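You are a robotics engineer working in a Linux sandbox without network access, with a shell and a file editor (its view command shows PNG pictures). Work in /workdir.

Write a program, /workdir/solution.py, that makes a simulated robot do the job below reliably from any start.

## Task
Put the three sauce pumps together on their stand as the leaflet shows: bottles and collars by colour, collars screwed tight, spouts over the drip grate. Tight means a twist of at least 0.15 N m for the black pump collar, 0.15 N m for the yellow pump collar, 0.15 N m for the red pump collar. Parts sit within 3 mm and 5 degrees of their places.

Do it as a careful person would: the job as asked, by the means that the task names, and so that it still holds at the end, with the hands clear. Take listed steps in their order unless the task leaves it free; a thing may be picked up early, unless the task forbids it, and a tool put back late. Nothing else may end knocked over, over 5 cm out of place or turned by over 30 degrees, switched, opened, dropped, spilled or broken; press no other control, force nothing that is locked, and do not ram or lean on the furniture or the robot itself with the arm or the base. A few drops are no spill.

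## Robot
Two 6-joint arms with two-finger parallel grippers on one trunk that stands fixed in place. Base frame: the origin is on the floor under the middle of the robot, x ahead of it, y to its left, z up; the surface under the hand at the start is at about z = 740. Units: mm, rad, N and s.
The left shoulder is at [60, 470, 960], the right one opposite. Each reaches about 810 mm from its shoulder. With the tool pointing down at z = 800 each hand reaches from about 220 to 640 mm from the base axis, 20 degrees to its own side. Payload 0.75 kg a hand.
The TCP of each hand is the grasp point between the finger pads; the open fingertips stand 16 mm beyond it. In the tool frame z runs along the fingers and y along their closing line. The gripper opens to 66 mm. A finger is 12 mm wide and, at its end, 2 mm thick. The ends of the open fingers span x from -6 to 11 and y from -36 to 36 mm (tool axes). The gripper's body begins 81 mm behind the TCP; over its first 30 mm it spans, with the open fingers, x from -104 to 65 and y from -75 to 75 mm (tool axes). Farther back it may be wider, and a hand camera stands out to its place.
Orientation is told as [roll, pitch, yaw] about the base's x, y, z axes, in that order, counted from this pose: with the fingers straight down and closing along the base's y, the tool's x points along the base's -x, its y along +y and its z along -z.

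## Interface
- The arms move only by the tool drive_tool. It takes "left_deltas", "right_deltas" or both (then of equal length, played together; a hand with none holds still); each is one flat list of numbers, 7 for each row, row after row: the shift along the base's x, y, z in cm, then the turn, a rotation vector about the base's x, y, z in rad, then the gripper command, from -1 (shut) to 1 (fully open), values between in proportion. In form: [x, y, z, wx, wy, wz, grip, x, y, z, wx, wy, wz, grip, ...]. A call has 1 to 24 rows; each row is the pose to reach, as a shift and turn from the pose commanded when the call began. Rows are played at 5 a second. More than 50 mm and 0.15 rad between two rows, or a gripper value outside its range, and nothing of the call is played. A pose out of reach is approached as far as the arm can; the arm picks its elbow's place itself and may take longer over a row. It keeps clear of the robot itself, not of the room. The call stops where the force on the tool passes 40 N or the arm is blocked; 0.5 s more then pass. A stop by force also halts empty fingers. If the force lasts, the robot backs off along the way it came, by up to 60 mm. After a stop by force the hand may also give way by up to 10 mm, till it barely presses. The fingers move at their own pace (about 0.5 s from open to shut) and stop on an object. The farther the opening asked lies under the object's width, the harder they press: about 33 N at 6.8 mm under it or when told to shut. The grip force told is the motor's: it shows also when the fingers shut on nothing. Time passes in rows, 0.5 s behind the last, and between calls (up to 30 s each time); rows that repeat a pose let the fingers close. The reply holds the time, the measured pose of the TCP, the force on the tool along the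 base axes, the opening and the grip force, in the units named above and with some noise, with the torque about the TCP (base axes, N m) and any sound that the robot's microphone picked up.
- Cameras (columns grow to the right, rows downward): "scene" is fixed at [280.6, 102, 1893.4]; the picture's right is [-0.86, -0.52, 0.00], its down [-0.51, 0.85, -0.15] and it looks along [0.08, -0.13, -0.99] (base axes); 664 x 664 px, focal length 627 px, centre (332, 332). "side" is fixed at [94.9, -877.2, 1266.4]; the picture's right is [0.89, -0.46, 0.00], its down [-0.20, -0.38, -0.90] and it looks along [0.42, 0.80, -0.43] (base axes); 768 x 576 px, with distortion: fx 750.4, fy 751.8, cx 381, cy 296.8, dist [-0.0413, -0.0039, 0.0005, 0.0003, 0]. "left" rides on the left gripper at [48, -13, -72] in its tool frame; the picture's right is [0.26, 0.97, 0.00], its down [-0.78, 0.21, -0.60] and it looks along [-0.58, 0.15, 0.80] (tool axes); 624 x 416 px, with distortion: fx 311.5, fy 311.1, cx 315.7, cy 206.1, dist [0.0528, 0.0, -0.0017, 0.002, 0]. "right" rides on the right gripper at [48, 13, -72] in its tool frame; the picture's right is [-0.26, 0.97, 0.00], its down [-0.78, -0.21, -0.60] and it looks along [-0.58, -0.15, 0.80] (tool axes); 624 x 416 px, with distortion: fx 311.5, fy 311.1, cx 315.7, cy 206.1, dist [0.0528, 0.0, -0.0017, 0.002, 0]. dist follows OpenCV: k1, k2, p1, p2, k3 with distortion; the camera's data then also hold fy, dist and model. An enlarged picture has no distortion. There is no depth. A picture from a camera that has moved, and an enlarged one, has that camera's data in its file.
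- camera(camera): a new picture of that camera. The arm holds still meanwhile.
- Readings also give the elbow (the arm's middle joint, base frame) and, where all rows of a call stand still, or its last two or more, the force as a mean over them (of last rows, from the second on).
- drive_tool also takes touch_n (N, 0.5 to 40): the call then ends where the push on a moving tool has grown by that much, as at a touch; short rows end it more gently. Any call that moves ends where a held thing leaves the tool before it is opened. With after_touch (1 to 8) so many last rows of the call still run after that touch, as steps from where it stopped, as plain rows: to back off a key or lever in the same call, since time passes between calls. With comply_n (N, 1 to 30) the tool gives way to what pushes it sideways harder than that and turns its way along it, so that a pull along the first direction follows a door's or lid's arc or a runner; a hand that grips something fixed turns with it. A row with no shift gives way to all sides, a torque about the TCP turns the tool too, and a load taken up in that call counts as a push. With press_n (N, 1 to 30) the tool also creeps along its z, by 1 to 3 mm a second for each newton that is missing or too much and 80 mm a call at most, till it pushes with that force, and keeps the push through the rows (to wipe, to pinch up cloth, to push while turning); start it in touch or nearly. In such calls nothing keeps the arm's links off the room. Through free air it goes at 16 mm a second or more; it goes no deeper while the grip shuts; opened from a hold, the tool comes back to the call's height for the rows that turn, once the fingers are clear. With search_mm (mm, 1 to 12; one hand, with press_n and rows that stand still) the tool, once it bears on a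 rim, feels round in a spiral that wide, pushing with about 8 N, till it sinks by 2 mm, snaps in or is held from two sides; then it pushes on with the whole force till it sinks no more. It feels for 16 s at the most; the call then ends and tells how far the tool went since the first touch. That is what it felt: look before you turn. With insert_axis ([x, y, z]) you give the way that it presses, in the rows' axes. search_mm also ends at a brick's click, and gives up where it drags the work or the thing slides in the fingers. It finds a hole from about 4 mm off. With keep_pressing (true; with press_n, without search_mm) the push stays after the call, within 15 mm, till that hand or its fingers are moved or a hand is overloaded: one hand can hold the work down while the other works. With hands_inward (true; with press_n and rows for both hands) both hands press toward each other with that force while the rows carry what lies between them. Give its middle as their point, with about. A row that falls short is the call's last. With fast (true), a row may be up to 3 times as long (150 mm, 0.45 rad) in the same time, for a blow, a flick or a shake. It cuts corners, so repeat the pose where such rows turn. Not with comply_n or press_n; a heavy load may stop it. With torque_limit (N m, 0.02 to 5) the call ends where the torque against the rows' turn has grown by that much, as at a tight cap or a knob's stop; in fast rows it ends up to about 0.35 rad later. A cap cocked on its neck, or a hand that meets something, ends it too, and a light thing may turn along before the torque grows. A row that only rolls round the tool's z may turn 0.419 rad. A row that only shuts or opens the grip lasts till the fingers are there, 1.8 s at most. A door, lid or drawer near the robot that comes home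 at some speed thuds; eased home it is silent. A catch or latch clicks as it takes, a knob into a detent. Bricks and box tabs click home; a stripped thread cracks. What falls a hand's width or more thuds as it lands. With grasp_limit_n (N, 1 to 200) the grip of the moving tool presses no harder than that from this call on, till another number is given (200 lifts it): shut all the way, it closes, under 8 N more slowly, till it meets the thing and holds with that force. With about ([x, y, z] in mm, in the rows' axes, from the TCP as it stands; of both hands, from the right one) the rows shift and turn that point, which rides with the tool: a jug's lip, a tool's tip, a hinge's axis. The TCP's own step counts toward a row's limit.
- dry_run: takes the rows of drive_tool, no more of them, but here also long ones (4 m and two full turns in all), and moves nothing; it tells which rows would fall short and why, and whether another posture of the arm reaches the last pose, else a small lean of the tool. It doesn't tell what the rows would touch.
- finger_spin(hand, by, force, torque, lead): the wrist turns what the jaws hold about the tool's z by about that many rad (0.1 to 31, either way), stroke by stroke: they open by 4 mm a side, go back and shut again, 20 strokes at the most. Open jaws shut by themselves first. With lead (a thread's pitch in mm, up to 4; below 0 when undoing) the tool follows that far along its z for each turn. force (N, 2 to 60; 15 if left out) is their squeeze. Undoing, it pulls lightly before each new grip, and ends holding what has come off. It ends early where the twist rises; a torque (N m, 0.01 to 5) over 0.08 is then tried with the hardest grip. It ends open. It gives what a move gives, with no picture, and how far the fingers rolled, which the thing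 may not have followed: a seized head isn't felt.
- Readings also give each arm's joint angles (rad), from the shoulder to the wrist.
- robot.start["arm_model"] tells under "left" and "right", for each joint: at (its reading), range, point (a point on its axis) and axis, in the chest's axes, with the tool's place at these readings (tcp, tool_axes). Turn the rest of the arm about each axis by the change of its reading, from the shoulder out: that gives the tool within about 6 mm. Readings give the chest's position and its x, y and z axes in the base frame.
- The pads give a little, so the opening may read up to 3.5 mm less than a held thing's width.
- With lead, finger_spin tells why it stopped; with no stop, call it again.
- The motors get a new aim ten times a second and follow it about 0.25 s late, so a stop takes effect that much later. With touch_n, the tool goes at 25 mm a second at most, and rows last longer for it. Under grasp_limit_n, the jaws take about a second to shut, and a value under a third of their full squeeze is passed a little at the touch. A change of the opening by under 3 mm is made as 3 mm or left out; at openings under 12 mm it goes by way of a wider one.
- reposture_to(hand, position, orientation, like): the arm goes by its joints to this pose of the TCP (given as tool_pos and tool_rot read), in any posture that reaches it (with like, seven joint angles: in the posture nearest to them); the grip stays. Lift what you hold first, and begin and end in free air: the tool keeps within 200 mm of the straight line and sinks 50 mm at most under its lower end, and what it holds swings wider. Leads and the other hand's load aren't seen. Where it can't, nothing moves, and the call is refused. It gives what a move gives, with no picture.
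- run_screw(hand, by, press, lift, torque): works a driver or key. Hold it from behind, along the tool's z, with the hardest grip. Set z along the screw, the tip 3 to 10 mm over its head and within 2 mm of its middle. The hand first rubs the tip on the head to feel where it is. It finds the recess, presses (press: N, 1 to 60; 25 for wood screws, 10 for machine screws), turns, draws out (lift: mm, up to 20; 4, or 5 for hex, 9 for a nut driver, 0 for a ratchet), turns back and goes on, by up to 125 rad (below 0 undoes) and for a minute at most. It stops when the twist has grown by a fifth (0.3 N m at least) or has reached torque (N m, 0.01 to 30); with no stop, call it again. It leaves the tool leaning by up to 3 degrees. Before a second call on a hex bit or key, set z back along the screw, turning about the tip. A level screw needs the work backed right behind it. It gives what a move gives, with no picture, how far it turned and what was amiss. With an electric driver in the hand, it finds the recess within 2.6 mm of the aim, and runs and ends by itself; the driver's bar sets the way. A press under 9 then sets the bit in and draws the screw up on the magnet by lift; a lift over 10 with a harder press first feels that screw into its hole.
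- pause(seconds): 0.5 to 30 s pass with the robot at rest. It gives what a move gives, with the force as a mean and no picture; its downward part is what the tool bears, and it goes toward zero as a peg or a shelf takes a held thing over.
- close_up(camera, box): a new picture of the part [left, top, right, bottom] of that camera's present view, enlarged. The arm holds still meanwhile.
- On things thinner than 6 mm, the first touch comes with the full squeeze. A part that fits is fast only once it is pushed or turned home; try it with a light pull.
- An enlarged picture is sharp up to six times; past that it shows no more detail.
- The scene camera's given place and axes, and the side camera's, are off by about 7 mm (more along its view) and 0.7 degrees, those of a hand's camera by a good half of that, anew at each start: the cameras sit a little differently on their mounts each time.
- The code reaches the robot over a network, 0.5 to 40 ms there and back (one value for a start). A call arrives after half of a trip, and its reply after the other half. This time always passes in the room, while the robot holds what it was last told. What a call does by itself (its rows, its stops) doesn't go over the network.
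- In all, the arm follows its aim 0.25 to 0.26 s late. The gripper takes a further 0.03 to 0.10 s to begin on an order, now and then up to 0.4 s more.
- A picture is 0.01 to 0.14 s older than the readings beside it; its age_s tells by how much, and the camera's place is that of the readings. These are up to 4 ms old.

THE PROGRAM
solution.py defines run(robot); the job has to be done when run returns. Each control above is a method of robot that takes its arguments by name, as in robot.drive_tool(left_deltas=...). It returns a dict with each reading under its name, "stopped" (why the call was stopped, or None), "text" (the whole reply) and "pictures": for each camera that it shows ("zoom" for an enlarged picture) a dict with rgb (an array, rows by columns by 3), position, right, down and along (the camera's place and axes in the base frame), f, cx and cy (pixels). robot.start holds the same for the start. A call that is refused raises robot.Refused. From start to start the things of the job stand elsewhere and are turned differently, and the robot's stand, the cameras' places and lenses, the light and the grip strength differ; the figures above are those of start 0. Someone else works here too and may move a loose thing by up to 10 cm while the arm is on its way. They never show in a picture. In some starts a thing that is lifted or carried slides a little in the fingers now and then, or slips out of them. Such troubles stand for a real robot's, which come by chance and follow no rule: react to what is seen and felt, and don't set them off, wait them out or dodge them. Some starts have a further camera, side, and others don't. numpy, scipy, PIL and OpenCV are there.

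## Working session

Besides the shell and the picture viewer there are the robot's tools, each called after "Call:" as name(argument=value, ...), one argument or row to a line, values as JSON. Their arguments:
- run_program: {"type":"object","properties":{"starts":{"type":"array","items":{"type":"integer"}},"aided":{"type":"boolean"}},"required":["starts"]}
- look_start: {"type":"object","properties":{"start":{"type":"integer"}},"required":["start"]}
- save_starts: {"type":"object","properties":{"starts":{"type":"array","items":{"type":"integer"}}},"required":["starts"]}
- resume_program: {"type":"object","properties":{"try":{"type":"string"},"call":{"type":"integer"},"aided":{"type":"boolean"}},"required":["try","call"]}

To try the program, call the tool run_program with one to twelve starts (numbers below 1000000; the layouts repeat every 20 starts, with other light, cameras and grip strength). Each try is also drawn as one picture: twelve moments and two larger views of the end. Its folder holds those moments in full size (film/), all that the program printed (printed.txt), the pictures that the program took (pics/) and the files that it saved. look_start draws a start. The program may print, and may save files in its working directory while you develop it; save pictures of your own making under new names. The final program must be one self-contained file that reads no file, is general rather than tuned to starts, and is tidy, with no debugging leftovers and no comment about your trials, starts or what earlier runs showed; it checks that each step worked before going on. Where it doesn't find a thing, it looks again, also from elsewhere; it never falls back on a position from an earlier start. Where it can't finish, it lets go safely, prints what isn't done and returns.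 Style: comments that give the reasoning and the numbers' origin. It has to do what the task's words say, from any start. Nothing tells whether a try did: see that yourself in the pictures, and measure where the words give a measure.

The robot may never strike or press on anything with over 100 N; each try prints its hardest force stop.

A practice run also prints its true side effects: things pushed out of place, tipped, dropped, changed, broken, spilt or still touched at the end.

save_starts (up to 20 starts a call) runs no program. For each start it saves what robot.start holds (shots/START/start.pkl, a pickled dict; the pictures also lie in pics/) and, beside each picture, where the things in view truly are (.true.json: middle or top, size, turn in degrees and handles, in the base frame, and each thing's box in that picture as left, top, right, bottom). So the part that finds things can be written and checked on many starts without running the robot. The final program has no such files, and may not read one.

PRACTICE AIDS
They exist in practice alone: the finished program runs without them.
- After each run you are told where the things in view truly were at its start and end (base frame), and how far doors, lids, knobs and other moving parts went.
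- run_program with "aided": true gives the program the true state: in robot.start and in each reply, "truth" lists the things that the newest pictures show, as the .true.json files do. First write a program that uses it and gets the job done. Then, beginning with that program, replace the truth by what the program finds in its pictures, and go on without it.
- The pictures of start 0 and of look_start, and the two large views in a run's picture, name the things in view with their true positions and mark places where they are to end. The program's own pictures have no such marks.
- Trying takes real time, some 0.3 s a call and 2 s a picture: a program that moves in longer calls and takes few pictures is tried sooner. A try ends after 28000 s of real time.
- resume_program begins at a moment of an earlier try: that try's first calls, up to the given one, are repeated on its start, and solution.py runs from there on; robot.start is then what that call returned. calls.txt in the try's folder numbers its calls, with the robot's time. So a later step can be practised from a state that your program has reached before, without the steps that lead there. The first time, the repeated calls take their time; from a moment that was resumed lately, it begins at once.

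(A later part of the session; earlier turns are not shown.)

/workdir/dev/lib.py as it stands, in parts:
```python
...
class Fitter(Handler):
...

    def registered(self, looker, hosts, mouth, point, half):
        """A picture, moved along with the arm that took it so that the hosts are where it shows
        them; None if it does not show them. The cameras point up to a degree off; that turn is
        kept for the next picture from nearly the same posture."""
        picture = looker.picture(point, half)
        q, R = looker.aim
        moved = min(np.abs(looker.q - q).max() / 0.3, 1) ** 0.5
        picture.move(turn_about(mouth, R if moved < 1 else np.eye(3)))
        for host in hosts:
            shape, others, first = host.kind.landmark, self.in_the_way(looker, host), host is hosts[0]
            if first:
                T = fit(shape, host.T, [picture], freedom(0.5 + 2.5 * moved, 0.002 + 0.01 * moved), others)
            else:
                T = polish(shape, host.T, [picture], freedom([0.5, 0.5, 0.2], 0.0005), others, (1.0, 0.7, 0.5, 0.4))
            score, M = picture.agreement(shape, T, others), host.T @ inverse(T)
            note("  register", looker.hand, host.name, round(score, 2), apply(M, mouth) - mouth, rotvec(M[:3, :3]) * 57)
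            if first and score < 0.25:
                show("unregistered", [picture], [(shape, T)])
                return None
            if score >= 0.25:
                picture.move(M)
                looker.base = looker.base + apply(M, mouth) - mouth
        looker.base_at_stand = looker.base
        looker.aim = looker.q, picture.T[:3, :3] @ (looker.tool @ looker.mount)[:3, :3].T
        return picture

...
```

```bash
cd /workdir; cat > dev/lg.sh <<'E'
#!/bin/bash
# dev/lg.sh RUN from to [width] : compact log between two call numbers
awk -v a=$2 -v b=$3 '{n=substr($1,2)+0; if ($1 ~ /^\[/) keep=(n>=a && n<=b); if (keep) print}' /workdir/runs/$1/log.txt | grep -v -e '  register' -e '  locate' -e '  base' -e '  both' -e '  resync' -e '  miss' -e '  seated' | sed -e 's/ t[0-9]* c[0-9]*\]/]/' -e 's/  */ /g' | cut -c1-${4:-150}
E
chmod +x dev/lg.sh; for s in 20 21 22 23 24 26; do tail -1 runs/048_start$s/log.txt | cut -c1-30; done; grep -h resync runs/048_start2[02]/log.txt | cut -c1-110 | awk 'NR%3==0' | head -20; dev/lg.sh 048_start23 0 200 170 | head -40
```

```text
[1350 t1947 c300] END [('sprin
[569 t772 c130] END [('barrel'
[744 t1020 c153] END [('spring
[177 t172 c75] END [('gutter',
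[898 t1066 c148] END [('barrel
[670 t773 c111] END [('bottle'
[147 t232 c68]   resync left [-0.1 -1.2  0.5] [ -7.49 -42.26 -10.51  -1.82   4.5  -12.79]
[192 t286 c73]   resync right [-0.6  0.4 -0.7] [-0.08 -3.36  7.96 -0.68  0.57  4.57]
[219 t310 c75]   resync left [ 0.8 -0.7  2.7] [  1.75 -50.8  -18.56   0.34   9.09   0.01]
[256 t350 c78]   resync right [-0.1  0.7 -0.4] [-2.25 -5.61  6.65 -1.63  0.16  1.7 ]
[281 t368 c79]   resync right [-0.1  0.2 -0.1] [-2.8  -5.03  5.78 -2.18  0.72  1.56]
[311 t402 c84]   resync right [-0.3 -3.3 -2.5] [ -4.08 -21.11  14.34  -1.36 -32.05 -13.59]
[391 t504 c98]   resync right [-2.8  1.   2.1] [ -5.79 -26.05  -1.94  -9.36   7.1  -16.4 ]
[438 t609 c112]   resync right [-0.4 -1.  -2.1] [ -6.43 -10.66   1.03  -4.15  -2.23  -2.36]
[500 t733 c128]   resync right [ 0.6 -1.1 -1.2] [-4.12 -5.61  2.16 -3.45  1.52 -1.01]
[560 t854 c143]   resync right [-0.5 -0.3 -1.7] [-7.36 -7.03  2.29 -6.01 -1.53 -0.72]
[627 t993 c161]   resync right [ 0.2 -0.5 -3.5] [  2.21 -18.18   6.07   6.06  -5.51  -1.49]
[741 t1170 c177]   resync left [-1.6 -1.8 -0.4] [  5.08 -19.11  -4.26   0.56   7.01  -4.43]
[957 t1425 c192]   resync right [-0.2 -0.3  0.1] [ -3.35 -49.58  -1.45   0.39   3.15  -0.99]
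[1154 t1676 c216]   resync right [1.7 0.7 2.5] [  0.19 -42.04  -7.82  -2.35  -0.28   4.49]
[40 t74 c33]   resync left [-1.9 -2.9 -6.8] [-14.33 -13.38  29.99  20.02 -18.42 -21.46]
[137 t197 c45]   resync right [-0.4 -1.2 -3.4] [-7.18 -9.06 -2.42 -1.36 -1.3  -2.23]
[254 t393 c62]   resync left [-0.9 -0.9 -1. ] [  3.52 -16.81   3.44  -4.08  -1.76   4.34]
[375 t566 c74]   resync left [-0.9 -1.8 -0.3] [ -0.28 -23.48   4.77  -1.25   2.92  -9.7 ]
[503 t701 c86]   resync right [-0.6  0.3 -1. ] [ 3.53 -6.71 -5.97 -1.65  4.23  2.53]
[23] CHECKPOINT prepare 23
[35] survey stand:0.79 rack:0.56 board:0.24 gutter:0.51 grate:0.71 black bottle:0.51 yellow bottle:0.57 red bottle:0.66 black collar:0.79 yellow collar:0.79 red collar:0.
[39] examine stand 1 [0.75] [ 2.02 2.35 -0.99 0.08 0. 0.01]
[43] examine stand 1 [0.79] [ 0.16 -1.58 -0.18 0.18 -0.01 0.26]
[43] CHECKPOINT take_stock 43
[43] stand to [376.17 32.15 740.6 ] [-120. 50. 0. 0. 0. 0.] 556.7050874144969 ['head']
[45] examine head 0 [0.45 0.45] [2.31 2.7 1.17 0.61 1.1 0.23]
[45] take head right cost 1.35 tool [ 295.95 -109.54 764.89] [ 0. 0.17 -0.98] grasp [-12.31 2.17 36. ] 32.0
[47] examine head 0 [0.41] [ 1.57 0.83 -0.65 -0.56 -1.14 -0.14]
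[54] width 10.4 of 12.0
[77] survey stand:0.75 rack:0.56 board:0.24 gutter:0.51 grate:0.71 black bottle:0.51 yellow bottle:0.57 red bottle:0.66 black collar:0.79 yellow collar:0.79 red collar:0.
[77] TROUBLE place_stand no hand can draw the stand nearer ['place_stand']
[91] survey stand:0.75 rack:0.56 board:0.24 gutter:0.51 grate:0.71 black bottle:0.51 yellow bottle:0.57 red bottle:0.66 black collar:0.79 yellow collar:0.79 red collar:0.
[91] stand to [383.86 25.47 740.01] [-190. 30. 0. 0. 0. -0.1] 568.1529751702087 []
[91] TROUBLE place_stand no hand can draw the stand nearer ['place_stand']
[105] survey stand:0.75 rack:0.56 board:0.24 gutter:0.51 grate:0.71 black bottle:0.51 yellow bottle:0.57 red bottle:0.66 black collar:0.79 yellow collar:0.79 red collar:0
[105] stand to [383.86 25.47 740.01] [-190. 30. 0. 0. 0. -0.1] 568.1529751702087 []
[105] TROUBLE place_stand no hand can draw the stand nearer ['place_stand']
[119] survey stand:0.75 rack:0.56 board:0.24 gutter:0.51 grate:0.71 black bottle:0.51 yellow bottle:0.57 red bottle:0.66 black collar:0.79 yellow collar:0.79 red collar:0
[119] stand to [383.86 25.47 740.01] [-190. 30. 0. 0. 0. -0.1] 568.1529751702087 []
[119] TROUBLE place_stand no hand can draw the stand nearer ['place_stand']
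[133] survey stand:0.75 rack:0.56 board:0.24 gutter:0.51 grate:0.71 black bottle:0.51 yellow bottle:0.57 red bottle:0.66 black collar:0.79 yellow collar:0.79 red collar:0
[133] stand to [383.86 25.47 740.01] [-190. 30. 0. 0. 0. -0.1] 568.1529751702087 []
[133] TROUBLE place_stand no hand can draw the stand nearer ['place_stand']
[147] survey stand:0.75 rack:0.56 board:0.24 gutter:0.51 grate:0.71 black bottle:0.51 yellow bottle:0.57 red bottle:0.66 black collar:0.79 yellow collar:0.79 red collar:0
[147] stand to [383.86 25.47 740.01] [-190. 30. 0. 0. 0. -0.1] 568.1529751702087 []
[147] TROUBLE place_stand no hand can draw the stand nearer ['place_stand']
[161] survey stand:0.75 rack:0.56 board:0.24 gutter:0.51 grate:0.71 black bottle:0.51 yellow bottle:0.57 red bottle:0.66 black collar:0.79 yellow collar:0.79 red collar:0
[161] stand to [383.86 25.47 740.01] [-190. 30. 0. 0. 0. -0.1] 568.1529751702087 []
[161] TROUBLE place_stand no hand can draw the stand nearer ['place_stand']
[175] survey stand:0.75 rack:0.56 board:0.24 gutter:0.51 grate:0.71 black bottle:0.51 yellow bottle:0.57 red bottle:0.66 black collar:0.79 yellow collar:0.79 red collar:0
[175] stand to [383.86 25.47 740.01] [-190. 30. 0. 0. 0. -0.1] 568.1529751702087 []
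[175] TROUBLE place_stand no hand can draw the stand nearer ['place_stand']
[175] GIVEUP it went wrong eight times
[177] END [('gutter', None), ('grate', None), ('bottle', 'black'), ('bottle', 'yellow'), ('bottle', 'red'), ('barrel', 'black'), ('barrel', 'yellow'), ('barrel', 'red'), 
```

View /workdir/runs/048_start23/film.png

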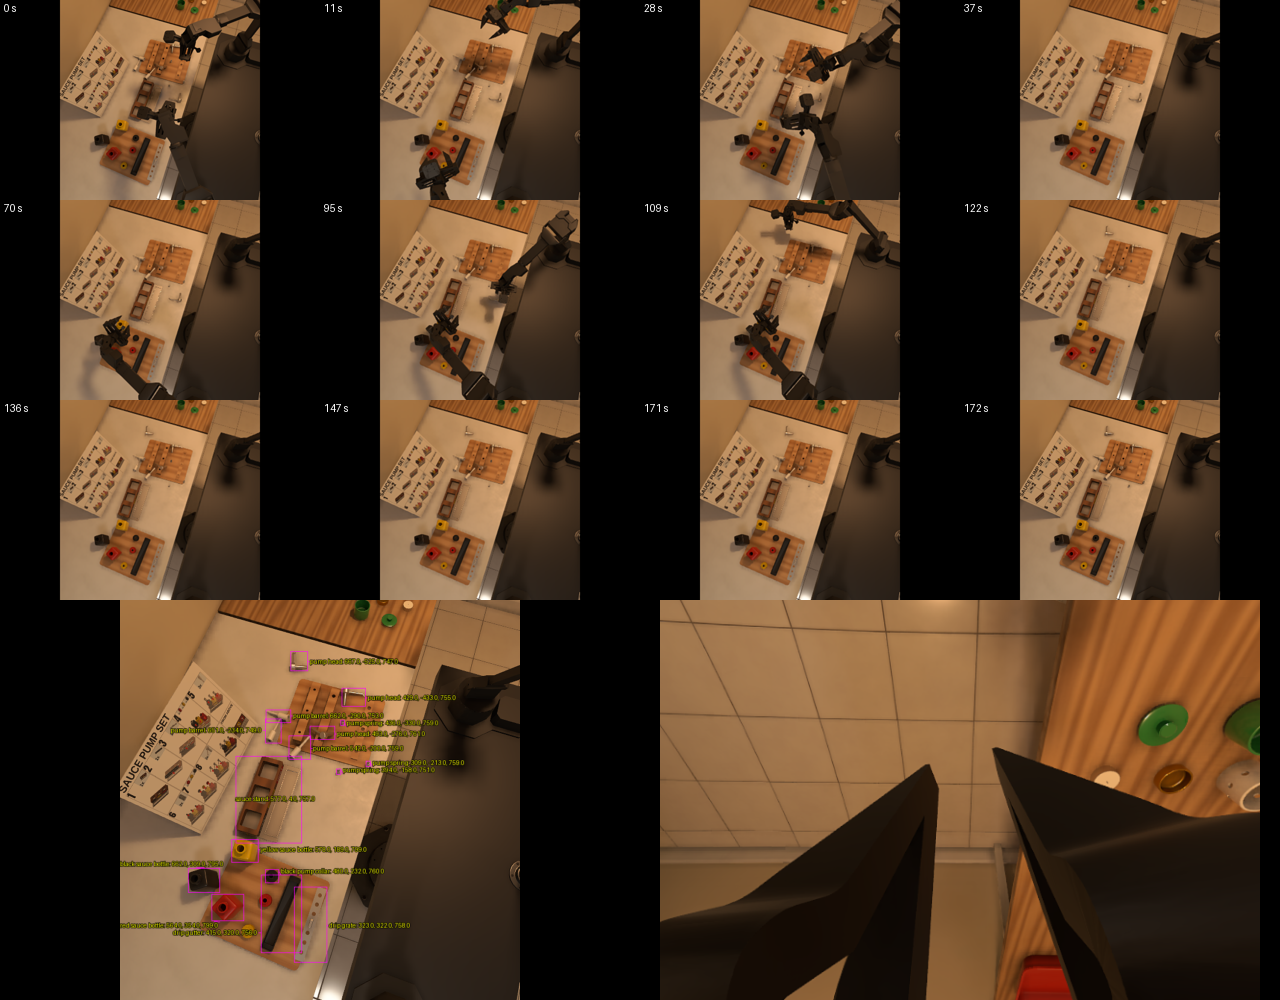

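```bash
cd /workdir; dev/lg.sh 048_start21 43 260 175 | sed 's/TRUE/T/'
```

```text
[44] examine stand 1 [0.86] [ 0.53 0.85 -0.27 -0.02 0.01 0.1 ]
[48] examine stand 1 [0.87] [ 0.64 -0.25 0.05 0.1 -0.02 -0.03]
[48] CHECKPOINT take_stock 48
[48] stand to [373.87 69.88 740.09] [-80. 50. 0. 0. 0. 0.] 556.9918492301531 []
[50] examine stand 1 [0.87] [-0.07 0.21 0.17 -0.09 0.02 0.02]
[50] take stand left cost 0.05 tool [416.12 52.76 776.02] [-0. -0. -1.] grasp [-42.5 26.5 36. ] 49
[54] examine stand 1 [0.63] [ 0.62 1.19 0.06 -0.04 0.15 -0.16]
[60] width 28.8 of 29
[62] drawn [-3.14 -1.47 -0.22 0.01 0.01 -0.01]
[80] survey stand:0.66 rack:0.72 board:0.33 gutter:0.54 grate:0.7 black bottle:0.53 yellow bottle:0.56 red bottle:0.52 black collar:0.79 yellow collar:0.81 red collar:0.83 bar
[80] stand at [374.44 74.31 740.03] -0.15240901401469323 553.4742077170672
[80] CHECKPOINT place_stand 80
[80] plans [('left', 0.11)]
[82] examine gutter 1 [0.43 0.37 0.37] [-0.53 0.16 -0.7 0.19 -0.87 0.32]
[82] take gutter left cost 0.06 tool [421.72 292.02 773.47] [ 0. 0. -1.] grasp [-2. 0. 25.5] 56
[84] examine gutter 1 [0.45 0.38] [ 1.04 0.33 0.31 -0. -0. -0.34]
[91] width 35.1 of 36
[94] observer 2.9909475596782005
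[94] CHECKPOINT above 94
[97] sight gutter to seat [ -2.87 -1.38 -20.13 1.01 -0.11 0.49] T [([3.6, -42.0, 36.0], 0.0, 0)]
[101] sight gutter to seat [ 0.13 0.21 -19.84 0. 0.25 -0.11] T [([1.0, -44.4, 36.0], 1.0, 1)]
[107] hook [ -0.22 1.4 -10.85 0.27 0.11 0.19]
[112] slid [-0.85 0.52 -3.05 -1.16 -3.33 -0.05] 35.7
[112] CHECKPOINT in 112
[118] check gutter 0.49 [-0.31 0.31 0.41 1.7 -0.15 0.16] T [([0.6, -42.4, 14.0], 1.0, 0)]
[118] CHECKPOINT gutter-None 118
[118] plans [('left', 0.11)]
[121] examine grate 1 [0.28 0.32 0.3 ] [ 3.71 -1.03 -2.17 -1.13 -6.94 0.35]
[121] take grate left cost 0.57 tool [309.81 299.64 771.04] [ 0.12 0.15 -0.98] grasp [ 3.88 0. 23.49] 28
[123] examine grate 1 [0.45 0.39] [-0.89 1.57 0.4 1.25 6.83 -0.16]
[129] width 3.8 of 8
[132] observer 2.761009917827976
[132] CHECKPOINT above 132
[135] sight grate to seat [ 1.53 6.64 -24.17 -0.26 -0.16 -0.45] T []
[141] sight grate to seat [ 2.33 -6.66 -17.59 -1.83 -0.58 -1.68] T []
[146] hook [ 0.66 -1.3 -10.81 -0.28 -0.26 0.09]
[152] slid [-3.91 0.87 -4.61 -0.2 -3.32 -0.29] 0.0
[152] CHECKPOINT in 152
[157] check grate 0.48 [ 0.26 -1.5 2.59 0.3 -0.07 -0.02] T []
[157] CHECKPOINT grate-None 157
[157] plans [('left', 0.06)]
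[159] examine black bottle 1 [0.38 0.36 0.37 0.36 0.37] [14.3 -1.37 -1.7 0.53 0.19 0.59]
[159] take black bottle left cost 0.09 tool [598.95 282.43 824.57] [ 0. -0. -1.] grasp [ 2. 0. 78.] 66.0
[161] examine black bottle 1 [0.57 0.54] [ 0.42 -0.19 -0.9 0.1 -0. -0.12]
[167] width 53.8 of 55.0
[172] observer 3.3434445067157603
[172] CHECKPOINT above 172
[177] sight black bottle to seat [ 2.89 0.61 -45.58 -1.41 -0.17 -0.37] T [([-87.4, 27.7, 103.0], 180.0, 1)]
[180] sight black bottle to seat [ -1.17 0.16 -39.84 -0.33 -0.15 0.21] T [([-83.6, 29.3, 98.0], 180.0, 1)]
[201] down -0.3 [(1.2, -0.2, 11.8, 2), (0.3, -0.1, 9.1, 2), (0.2, -0.0, 8.2, 2), (-0.0, 0.1, 5.2, 0), (-0.1, 0.6, 4.3, 0), (0.6, -0.2, 2.1, 1), (-1.1, -0.1, -1.7, 1), (-0.6, -
[203] sight black bottle to seat [-0.59 -0.67 0.68 0.23 -0.03 -0.01] T [([-85.7, 30.0, 58.0], 180.0, 2)]
[203] depth 28.7 wanted 28.0
[203] CHECKPOINT in 203
[208] check black bottle 0.53 [ 0.68 0.48 -1.49 0.87 -0.19 -0.11] T [([-85.6, 29.0, 57.0], 180.0, 0)]
[208] CHECKPOINT bottle-black 208
[208] plans [('left', 0.19)]
[210] examine yellow bottle 1 [0.51 0.47 0.47] [12.15 -2.26 -0.8 0.22 -0.02 -0.65]
[210] take yellow bottle left cost 0.24 tool [599.16 176.57 825.43] [ 0.18 -0.29 -0.94] grasp [-1.54 0. 78.08] 66.0
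[212] examine yellow bottle 1 [0.43 0.42] [-0.29 0.04 -2.13 -0.03 0.09 -0.08]
[219] width 53.8 of 55.0
[223] observer 3.343712067032181
[223] observer 4.024669815282918
[223] CHECKPOINT above 223
[231] sight yellow bottle to seat [ 0.48 -2.73 -43.71 -0.29 -0.36 -0.58] T [([-85.6, 29.0, 57.0], 180.0, 0), ([-1.1, 32.2, 100.0], -90.0, 1)]
[241] sight yellow bottle to seat [ -1.85 -0.94 -41.24 -0.32 0. 0.34] T [([-85.6, 29.0, 57.0], 180.0, 0), ([0.2, 30.4, 96.0], -90.0, 1)]
```

```bash
cd /workdir; cat dev/sh.py; ls runs/048_start21/show | sed -n 1,30p | grep jpg | tr '\n' ' '; python3 dev/sh.py 048_start21 121 123 135 157; sed -n 124,135p runs/048_start21/trace.txt | cut -c1-170
```

```text
import sys,glob,cv2,numpy as np
run=sys.argv[1]; ims=[]
for n in sys.argv[2:]:
    for f in sorted(glob.glob(f'/workdir/runs/{run}/show/{int(n):04d}_*.jpg')):
        im=cv2.imread(f)
        for k in range(0,im.shape[1],624):
            p=im[:416,k:k+624].copy(); cv2.putText(p,f.split('/')[-1][:-4],(4,16),0,.55,(255,255,255),2); ims.append(cv2.copyMakeBorder(p,0,416-p.shape[0],0,624-p.shape[1],0))
cols=2 if len(ims)<=4 else 3
while len(ims)%cols: ims.append(0*ims[0])
cv2.imwrite('/workdir/pics/a.png',np.vstack([np.hstack(ims[k:k+cols]) for k in range(0,len(ims),cols)]))
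0044_examine.jpg 0048_examine.jpg 0050_examine.jpg 0054_examine.jpg 0082_examine.jpg 0084_examine.jpg 0097_locate.jpg 0101_locate.jpg 0118_locate.jpg 0121_examine.jpg 0123_examine.jpg 0135_locate.jpg 0139_locate.jpg 0141_locate.jpg 0157_locate.jpg #124 t177.8 drive_tool {'left_deltas': 5} l:[316.6, 297.2, 784.2] F[-7.4, 6.0, 3.5] w27.7  []
#125 t178.7 drive_tool {'left_deltas': 1} l:[318.7, 297.5, 780.7] F[-6.2, 4.3, 4.3] w27.7  []
#126 t179.4 drive_tool {'left_deltas': 1} l:[318.6, 298.0, 779.6] F[1.5, -4.1, 6.5] w27.7  []
#127 t180.2 drive_tool {'left_deltas': 1} l:[318.4, 298.4, 778.9] F[-2.9, 0.1, 13.2] w27.9  []
#128 t180.9 drive_tool {'left_deltas': 1} l:[318.6, 298.4, 778.7] F[-7.5, 4.6, 21.7] w27.9  []
#129 t183.7 drive_tool {'left_deltas': 1} l:[321.0, 298.1, 779.9] F[-2.7, 2.7, 28.4] w3.8  []
#130 t185.2 drive_tool {'left_deltas': 5} l:[321.5, 297.8, 823.7] F[-1.1, 1.0, -8.9] w0.0  []
#131 t189.1 drive_tool {'left_deltas': 16} l:[377.7, 29.7, 816.0] F[-12.7, 18.0, 1.1] w0.0  []
#132 t189.1 close_up {'camera': 'left'}   
#133 t189.1 close_up {'camera': 'left'}   
#134 t191.2 drive_tool {'right_deltas': 3} r:[410.4, -216.6, 885.2] F[-9.5, -0.9, 4.1] w65.9  []
#135 t191.2 close_up {'camera': 'right'}   
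```

View /workdir/pics/a.png

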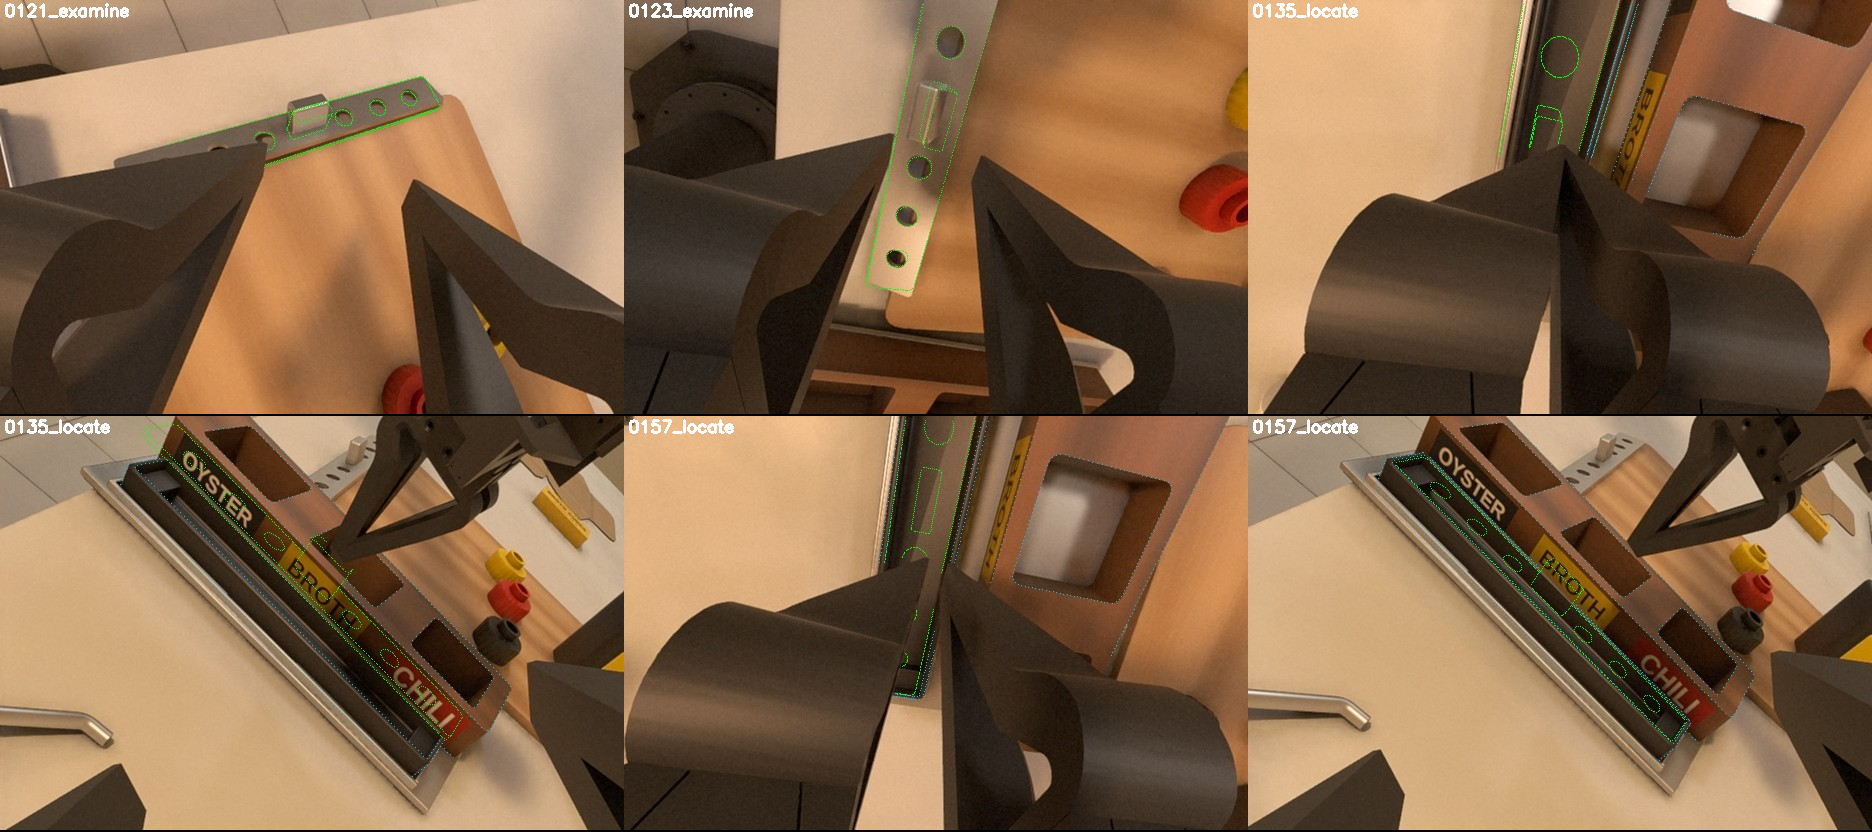

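```bash
cd /workdir; dev/lg.sh 048_start21 300 470 140 | grep -v -e down -e CHECKP -e observer| sed 's/ TRUE.*//' | head -40; echo; dev/lg.sh 048_start24 0 900 200 | grep -e TROUBLE -e plans -e "stand " | grep -v survey | cut -c1-130| head -40
```

```text
[300] sight red bottle to seat [ 0.87 -0.06 -37.67 0.11 -0.43 0.38]
[322] sight red bottle to seat [ 0.06 -0.21 0.1 0.16 0.19 -0. ]
[322] depth 28.1 wanted 28.0
[326] check red bottle 0.53 [-0.5 0.39 -1.1 -0.03 0.94 0.08]
[326] plans [None, ('right', 1.54), ('right', 1.22)]
[329] examine barrel 0 [0.55 0.52 0.53 0.23] [-0.14 1.69 0.11 96.13 22.74 -1.86]
[329] take barrel right cost 1.22 tool [ 568.45 -377.67 798.78] [-0.19 -0.05 -0.98] grasp [ 0. 10.98 79.97] 40.0
[331] examine barrel 0 [0.46] [ 0.98 -3.04 -0.27 0.27 -0.13 0.34]
[335] width 18.5 of 20.0
[346] sight barrel to seat [ 1.82 -0.18 -103.75 -0.59 -1.24 -0.03]
[353] sight barrel to seat [ -0.44 2.74 -103.4 -0.25 0. 0.03]
[371] sight barrel to seat [ -0.12 -0.45 -23.11 -0.84 0.11 0.04]
[371] depth 66.9 wanted 66.0
[376] check barrel 0.8 [-0.08 -0.6 0.91 -1.5 -0.21 -0.01]
[376] plans [None, ('right', 1.55)]
[380] examine barrel 0 [0.5 0.51 0.18] [ 0.84 0.99 0.38 -70.98 53.44 9. ]
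[380] take barrel right cost 1.55 tool [ 578.49 -146.41 763.48] [ 0.3 -0.02 -0.95] grasp [ 2. 11.32 78.05] 40.0
[383] examine barrel 0 [0.55] [-0.89 -1.85 -0.27 2.27 -1.26 0.1 ]
[389] width 18.7 of 20.0
[395] sight barrel to seat [ 2.08 0.5 -104.23 0.82 -0.15 -0.2 ]
[401] sight barrel to seat [ -2.05 1.59 -102.38 -0.13 0.07 -0.05]
[419] sight barrel to seat [ 1.47 -1.68 -23.66 -1.63 -1.19 -0.06]
[419] depth 66.3 wanted 70.0
[423] check barrel 0.72 [-0.35 -0.79 0.31 -1.02 0.51 -0.01]
[423] plans [None]
[426] examine barrel 0 [0.56 0.56] [ -0.09 1.27 -1.07 -26.27 83.93 7.05]
[426] TROUBLE fit_part no hand can take the barrel as it lies ['fit_part', 'advance', 'fetch', 'regrasp']
[442] survey stand:0.66 rack:0.72 board:0.33 black collar:0.75 yellow collar:0.78 red collar:0.85 barrel:0.64 head:0.54 head:0.5 head:0.4 sp
[442] plans [None]
[445] examine barrel 0 [0.59 0.58 0.59] [ 0.92 1.82 0.06 -27.01 83.53 6.18]
[445] TROUBLE fit_part no hand can take the barrel as it lies ['fit_part', 'advance', 'fetch', 'regrasp']
[462] survey stand:0.66 rack:0.72 board:0.33 black collar:0.75 yellow collar:0.78 red collar:0.85 barrel:0.64 head:0.54 head:0.5 head:0.4 sp
[462] plans [None]
[465] examine barrel 0 [0.6] [ 0.2 -0.07 -0.27 -27.16 83.6 6.14]
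[465] TROUBLE fit_part no hand can take the barrel as it lies ['fit_part', 'advance', 'fetch', 'regrasp']

[42] examine stand 1 [0.81] [ 0.15 1.13 -2.01 0. 0.16 0.03]
[46] examine stand 1 [0.82] [-0.49 1.33 -0.92 0.1 -0.19 0.23]
[46] stand to [427.17 158.74 740.19] [-90. 60. 0. 0. 0. 0.] 564.0761807486576 []
[48] examine stand 1 [0.81] [-0.57 -0.12 -0.14 -0.11 0.19 -0.24]
[48] take stand left cost 0.12 tool [475.61 68.95 776.68] [ 0. -0.17 -0.98] grasp [42.5 28.39 36.16] 49
[53] examine stand 1 [0.72] [ 0.87 0.43 -0.02 0.07 -0.02 -0.07]
[80] stand at [424.29 161.72 740.02] -3.123098361012944 560.4107055325857
[80] CHECKPOINT place_stand 80
[80] plans [('left', 0.1)]
[121] plans [('left', 0.15)]
[125] TROUBLE fit_part the grate is not where it was seen ['fit_part', 'advance', 'fetch', 'take', 'examine']
[142] plans [('left', 0.12)]
[183] plans [('left', 0.23)]
[275] plans [('left', 0.05)]
[341] plans [('left', 0.12)]
[548] TROUBLE fit_part the red bottle does not go in ['fit_part', 'advance', 'insert', 'put_in']
[650] plans [('right', 2.05), ('right', 1.6), None]
[703] plans [('right', 1.4), None]
[751] plans [None]
[754] TROUBLE fit_part no hand can take the barrel as it lies ['fit_part', 'advance', 'fetch', 'regrasp']
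[771] plans [None]
[774] TROUBLE fit_part no hand can take the barrel as it lies ['fit_part', 'advance', 'fetch', 'regrasp']
[791] plans [None]
[794] TROUBLE fit_part no hand can take the barrel as it lies ['fit_part', 'advance', 'fetch', 'regrasp']
[811] plans [None]
[814] TROUBLE fit_part no hand can take the barrel as it lies ['fit_part', 'advance', 'fetch', 'regrasp']
[831] plans [None]
[834] TROUBLE fit_part no hand can take the barrel as it lies ['fit_part', 'advance', 'fetch', 'regrasp']
[851] plans [None]
[854] TROUBLE fit_part no hand can take the barrel as it lies ['fit_part', 'advance', 'fetch', 'regrasp']
[871] plans [None]
[874] TROUBLE fit_part no hand can take the barrel as it lies ['fit_part', 'advance', 'fetch', 'regrasp']
[891] plans [None]
[894] TROUBLE fit_part no hand can take the barrel as it lies ['fit_part', 'advance', 'fetch', 'regrasp']
```

```bash
cd /workdir; cat src/a_geometry.py src/b_shapes.py
```

```text
import contextlib
import dataclasses
import functools
import itertools

import cv2
import numpy as np
from scipy.optimize import least_squares
from scipy.spatial import ConvexHull
from scipy.spatial.transform import Rotation

cv2.setNumThreads(1)

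# ---------------------------------------------------------------------------
# Poses are 4 x 4 matrices in the base frame; lengths in mm, angles in rad.
# ---------------------------------------------------------------------------

X, Y, Z = np.eye(3)
DOWN = np.diag([-1.0, 1.0, -1.0])  # the tool's axes at orientation [0, 0, 0]
TABLE = 740.0                      # height of the table top, from the robot's description
rad = np.radians
norm = np.linalg.norm


class Trouble(Exception):
    """A step did not work; the message says what was seen or felt."""


def unit(v):
    v = np.asarray(v, float)
    return v / np.maximum(norm(v, axis=-1, keepdims=True), 1e-12)


def rotation(vector):
    return cv2.Rodrigues(np.asarray(vector, float))[0]


def rotvec(R):
    return Rotation.from_matrix(R).as_rotvec()


def rx(a):
    c, s = np.cos(a), np.sin(a)
    return np.array([[1, 0, 0], [0, c, -s], [0, s, c]])


def ry(a):
    c, s = np.cos(a), np.sin(a)
    return np.array([[c, 0, s], [0, 1, 0], [-s, 0, c]])


def rz(a):
    c, s = np.cos(a), np.sin(a)
    return np.array([[c, -s, 0], [s, c, 0], [0, 0, 1]])


def pose(p=(0, 0, 0), R=np.eye(3)):
    T = np.eye(4)
    T[:3, :3], T[:3, 3] = R, p
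    return T


def inverse(T):
    return pose(-T[:3, :3].T @ T[:3, 3], T[:3, :3].T)


def apply(T, points):
    return np.asarray(points) @ T[:3, :3].T + T[:3, 3]


def shifted(T, by):
    T = T.copy()
    T[..., :3, 3] += by
    return T


def backed(T, distance):
    """A tool pose drawn back along the fingers."""
    return shifted(T, -distance * T[..., :3, 2])


def nudged(T, step):
    """T shifted by step[:3] and turned about its own origin by step[3:] (base axes)."""
    return pose(T[:3, 3] + step[:3], rotation(step[3:]) @ T[:3, :3])


def turn_about(point, R):
    return pose(point - R @ point, R)


def gap(A, B):
    """The step that takes pose A to pose B."""
    return np.r_[B[:3, 3] - A[:3, 3], rotvec(B[:3, :3] @ A[:3, :3].T)]


def frame(z, x):
    """Axes with this z, and with x as near to the given one as can be."""
    z = unit(z)
    y = unit(np.cross(z, x))
    return np.column_stack([np.cross(y, z), y, z])


def angle(a, b):
    return np.arccos(np.clip(unit(a) @ unit(b), -1, 1))


def heading(v):
    return np.arctan2(v[1], v[0])


def wrap(a, period=2 * np.pi):
    return (a + period / 2) % period - period / 2


# ---------------------------------------------------------------------------
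# Kinematics. The lengths and ranges are those of robot.start["arm_model"].
# Joint vectors leave out the fixed third reading, and the left arm's mirrored
# joints are negated, so that one set of formulas serves both arms.
# ---------------------------------------------------------------------------

SIDE = {"left": 1, "right": -1}
MIRROR = {"left": np.array([-1, 1, 1, -1, 1, -1]), "right": np.ones(6)}
SHOULDER = {hand: np.array([60.0, 470.0 * s, 960.0]) for hand, s in SIDE.items()}
UPPER_ARM = np.array([59.55, 0.0, 300.0])
FOREARM, HAND = 300.0, 199.8
LOWEST = np.array([-3.054, -1.815, 0.035, -3.054, -1.833, -3.054])
HIGHEST = np.array([3.054, 1.222, 3.107, 3.054, 2.199, 3.054])
WRIST_TO_TOOL = ry(np.pi / 2)


def links(base, q):
    """The poses of the forearm (at the elbow, x along it) and of the tool, for a shoulder at base."""
    R = rz(q[0]) @ ry(q[1])
    forearm = pose(base + R @ UPPER_ARM, R @ ry(q[2] - np.pi / 2))
    R = forearm[:3, :3] @ rx(q[3]) @ ry(q[4]) @ rx(q[5])
    return forearm, pose(apply(forearm, X * FOREARM) + R[:, 0] * HAND, R @ WRIST_TO_TOOL)


def forward(base, q):
    return links(base, q)[1]


def posture(base, T):
    """The joint vectors, elbow up and wrist bent down, for tool poses; NaN out of reach."""
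    wrist = T[..., :3, 3] - T[..., :3, 2] * HAND - base
    out, span, upper = norm(wrist[..., :2], axis=-1), norm(wrist, axis=-1), norm(UPPER_ARM)
    span = np.where((span > 60) & (span < upper + FOREARM - 1), span, np.nan)
    rise = np.arctan2(wrist[..., 2], out) + np.arccos((upper**2 + span**2 - FOREARM**2) / (2 * upper * span))
    pitch = np.arctan2(upper * np.sin(rise) - wrist[..., 2], out - upper * np.cos(rise))
    waist, shoulder = np.arctan2(wrist[..., 1], wrist[..., 0]), np.arctan2(UPPER_ARM[2], UPPER_ARM[0]) - rise
    along = np.stack([np.cos(waist) * np.cos(pitch), np.sin(waist) * np.cos(pitch), -np.sin(pitch)], -1)
    across = np.stack([-np.sin(waist), np.cos(waist), 0 * waist], -1)
    M = np.stack([along, across, np.cross(along, across)], -2) @ T[..., :3, :3] @ WRIST_TO_TOOL.T
    return np.stack([waist, shoulder, pitch - shoulder + np.pi / 2, np.arctan2(M[..., 1, 0], -M[..., 2, 0]),
                     np.arccos(np.clip(M[..., 0, 0], -1, 1)), np.arctan2(M[..., 0, 1], M[..., 0, 2])], -1)


def posture_near(base, T, like):
    return like + wrap(posture(base, T) - like)


def jacobian(q, point=(0, 0, 0)):
    """How a point of the tool shifts, and how the tool turns, with each joint."""
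    T = forward(0, q) @ pose(point)
    return np.column_stack([gap(T, forward(0, q + 1e-5 * d) @ pose(point)) / 1e-5 for d in np.eye(6)])


def workable(q, spare=0.08):
    """Inside the ranges, and clear of the stretched elbow and of the straight wrist,
    where small moves of the tool need large ones of the joints."""
    return (np.all((q > LOWEST + spare) & (q < HIGHEST - spare), -1)
            & (q[..., 2] > 0.36 + spare) & (q[..., 4] > 0.17 + spare))


def strain(q):
    """A cost that grows toward those bounds, and with a twisted wrist."""
    twists = np.abs(q[..., [3, 5]])
    cost = (3 * np.maximum(0.85 - q[..., 2], 0) + 3 * np.maximum(0.6 - q[..., 4], 0)
            + 2 * np.maximum(twists - 2.5, 0).sum(-1) + twists @ [0.1, 0.03])
    return np.where(workable(q, 0.12), cost, np.inf)


# ---------------------------------------------------------------------------
# Shapes: unions of convex solids, with the rims of holes drawn on as marks.
# One description serves for fitting to pictures and for keeping clear.
# ---------------------------------------------------------------------------

def ring(z, radius, half=(0, 0), at=(0, 0)):
    """A circle at the height z; with half sizes, a rectangle with corners of that radius."""
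    turn = np.linspace(0, np.pi / 2, 5 if any(half) else 9)
    quarter = np.column_stack([np.cos(turn), np.sin(turn)]) * radius + np.maximum(np.subtract(half, radius), 0)
    flat = np.vstack([quarter, quarter[::-1] * [-1, 1], -quarter, quarter[::-1] * [1, -1]]) + at
    return np.column_stack([flat, np.full(len(flat), float(z))])


def lathe(*profile):
    """The points of a round solid, from pairs of height and radius."""
    return np.vstack([ring(z, radius) for z, radius in profile])


def slab(low, high, half, corner, at=(0, 0)):
    return np.vstack([ring(z, corner, half, at) for z in (low, high)])


def block(xs, ys, zs):
    return np.array(list(itertools.product(xs, ys, zs)), float)


def rod(a, b, radius):
    along = np.subtract(b, a)
    return apply(pose(a, frame(along, X)), lathe((0, radius), (norm(along), radius)))


class Shape:
    def __init__(self, solids, marks=(), coil=None, blur=0.15):
        """coil is the centre line and the radius of a wire, drawn in place of the solids.
        blur is how far (mm) highlights and rounded edges move the outline in a picture."""
        self.blur = blur
        self.hulls = [ConvexHull(points) for points in solids]
        self.corners = np.vstack([hull.points[hull.vertices] for hull in self.hulls])
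        self.middle, self.half = (self.corners.min(0) + self.corners.max(0)) / 2, np.ptp(self.corners, axis=0) / 2
        self.radius = norm(self.corners - self.middle, axis=1).max()
        planes = [np.unique(np.round(hull.equations, 5), axis=0) for hull in self.hulls]
        self.planes, self.firsts = np.vstack(planes), np.cumsum([0] + [len(p) for p in planes[:-1]])
        # An edge is its two ends and the normals of its two faces. Marks get opposite normals,
        # which makes them count from every side.
        edges = [[a, b, Z, -Z] for loop in marks for a, b in zip(loop, np.roll(loop, -1, 0))]
        self.wire = coil[1] if coil else 0.0
        if coil:
            edges += [[a, b, Z, -Z] for a, b in zip(coil[0], coil[0][1:])]
        for hull in [] if coil else self.hulls:
            normals = hull.equations[:, :3]
            for (i, k), j in np.ndenumerate(hull.neighbors):
                if i < j and normals[i] @ normals[j] < 0.9999:
                    edges.append([*hull.points[np.delete(hull.simplices[i], k)], normals[i], normals[j]])
        self.edges = np.array(edges)
        self.sharp = (self.edges[:, 2] * self.edges[:, 3]).sum(1) < np.cos(rad(50))

    def skin(self):
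        """Points on the surface, 2.5 mm apart (farther on large things)."""
        step = max(2.5, self.radius / 28)
        triangles = np.vstack([hull.points[hull.simplices] for hull in self.hulls])
        area = norm(np.cross(triangles[:, 1] - triangles[:, 0], triangles[:, 2] - triangles[:, 0]), axis=1) / 2
        chance = np.random.default_rng(0)
        count = int(6 * area.sum() / step**2)
        points = np.einsum("nk,nkd->nd", chance.dirichlet([1, 1, 1], count),
                           triangles[chance.choice(len(area), count, p=area / area.sum())])
        rims = self.edges[self.sharp]
        points = np.vstack([self.corners, *np.linspace(rims[:, 0], rims[:, 1], 60), points])
        return points[np.unique(np.floor(points / step), axis=0, return_index=True)[1]]

    def core(self):
        """A few points well inside."""
        chance = np.random.default_rng(0)
        points = self.middle + self.half * chance.uniform(-1, 1, (4000, 3))
        depth = self.distance(points)
        return points[depth < 0.3 * depth.min()][:24]

    def distance(self, points):
        """How far these points lie outside (negative: inside); too small off the corners."""
        heights = points @ self.planes[:, :3].T + self.planes[:, 3]
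        return np.maximum.reduceat(heights, self.firsts, axis=-1).min(-1)

    def hides(self, eye, points, grown=-0.3):
        """Whether the solids, grown by so much, stand between the eye and each point."""
        rate = (points - eye) @ self.planes[:, :3].T
        at = (grown - self.planes[:, :3] @ eye - self.planes[:, 3]) / np.where(rate == 0, 1e-9, rate)
        enter = np.maximum.reduceat(np.where(rate < 0, at, 0), self.firsts, axis=1)
        leave = np.minimum.reduceat(np.where(rate < 0, 1, at), self.firsts, axis=1)
        return (enter < np.minimum(leave, 1)).any(1)

    def showing(self, eye):
        """The running length, as seen from there, of the edges that face the eye or bound the shape."""
        a, b, first, second = self.edges.transpose(1, 0, 2)
        sight = unit(eye - a)
        facing = (first * sight).sum(1) > 0, (second * sight).sum(1) > 0
        return np.cumsum(norm(np.cross(b - a, sight), axis=1) * ((facing[0] != facing[1]) | (self.sharp & facing[0])))

    def outline(self, eye, count):
        """Points and directions of the edges that show from there, evenly spread as seen."""
        a, b, ends = self.edges[:, 0], self.edges[:, 1], self.showing(eye)
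        at = (np.arange(count) + 0.5) * ends[-1] / count
        which = np.searchsorted(ends, at)
        starts = np.r_[0, ends][which]
        along = (b - a)[which]
        points = a[which] + along * ((at - starts) / (ends[which] - starts))[:, None]
        if self.wire:
            return points + self.wire * unit(np.cross(along, eye - points)) * (-1) ** np.arange(count)[:, None], unit(along)
        seen = ~self.hides(eye, points)
        return points[seen], unit(along[seen])


def clearance(moving, obstacles, enough=10.0, floor=TABLE):
    """The least gap between two lists of shapes with poses, or to the table; at most enough."""
    least = enough
    for shape, T in moving:
        least = min(least, (shape.corners @ T[2, :3]).min() + T[2, 3] - floor)
        back = inverse(T)
        for other, place in obstacles:
            into = back @ place
            pairs = (shape, other, into), (other, shape, inverse(into))
            if all(np.all(np.abs(apply(M, b.middle) - a.middle) < a.half + np.abs(M[:3, :3]) @ b.half + least) for a, b, M in pairs):
                for a, b, M in pairs:
                    points = apply(M, b.skin)
                    points = points[np.all(np.abs(points - a.middle) < a.half + max(least, 0), axis=1)]
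                    least = min(least, a.distance(points).min(initial=least))
    return least


# The hand in its tool frame, as measured in pictures of it: a finger, which tapers to its tip,
# and the slide's housing with the camera, the block opposite that, and the wrist.
TIP = np.array([2.0, 0.0, 16.0])
FINGERS = [Shape([np.vstack([block((-5, 9), (0, 2.5 * s), [16]), block((-24, 31), (7 * s, 31 * s), [-62])])]) for s in (1, -1)]
PALM = Shape([block((-35, 37), (-76, 76), (-112, -62)), block((36, 68), (-28, 28), (-110, -74)),
              block((-112, -35), (-33, 33), (-140, -82)), block((-45, 45), (-40, 40), (-235, -112))])
ARM_TUBE = Shape([block((-30, FOREARM + 30), (-38, 38), (-35, 35))])


def fingers(T, opening):
    return [(finger, shifted(T, T[:3, 1] * s * opening / 2)) for finger, s in zip(FINGERS, (1, -1))]


def gripper(T, opening):
    return [*fingers(T, opening), (PALM, T)]
```

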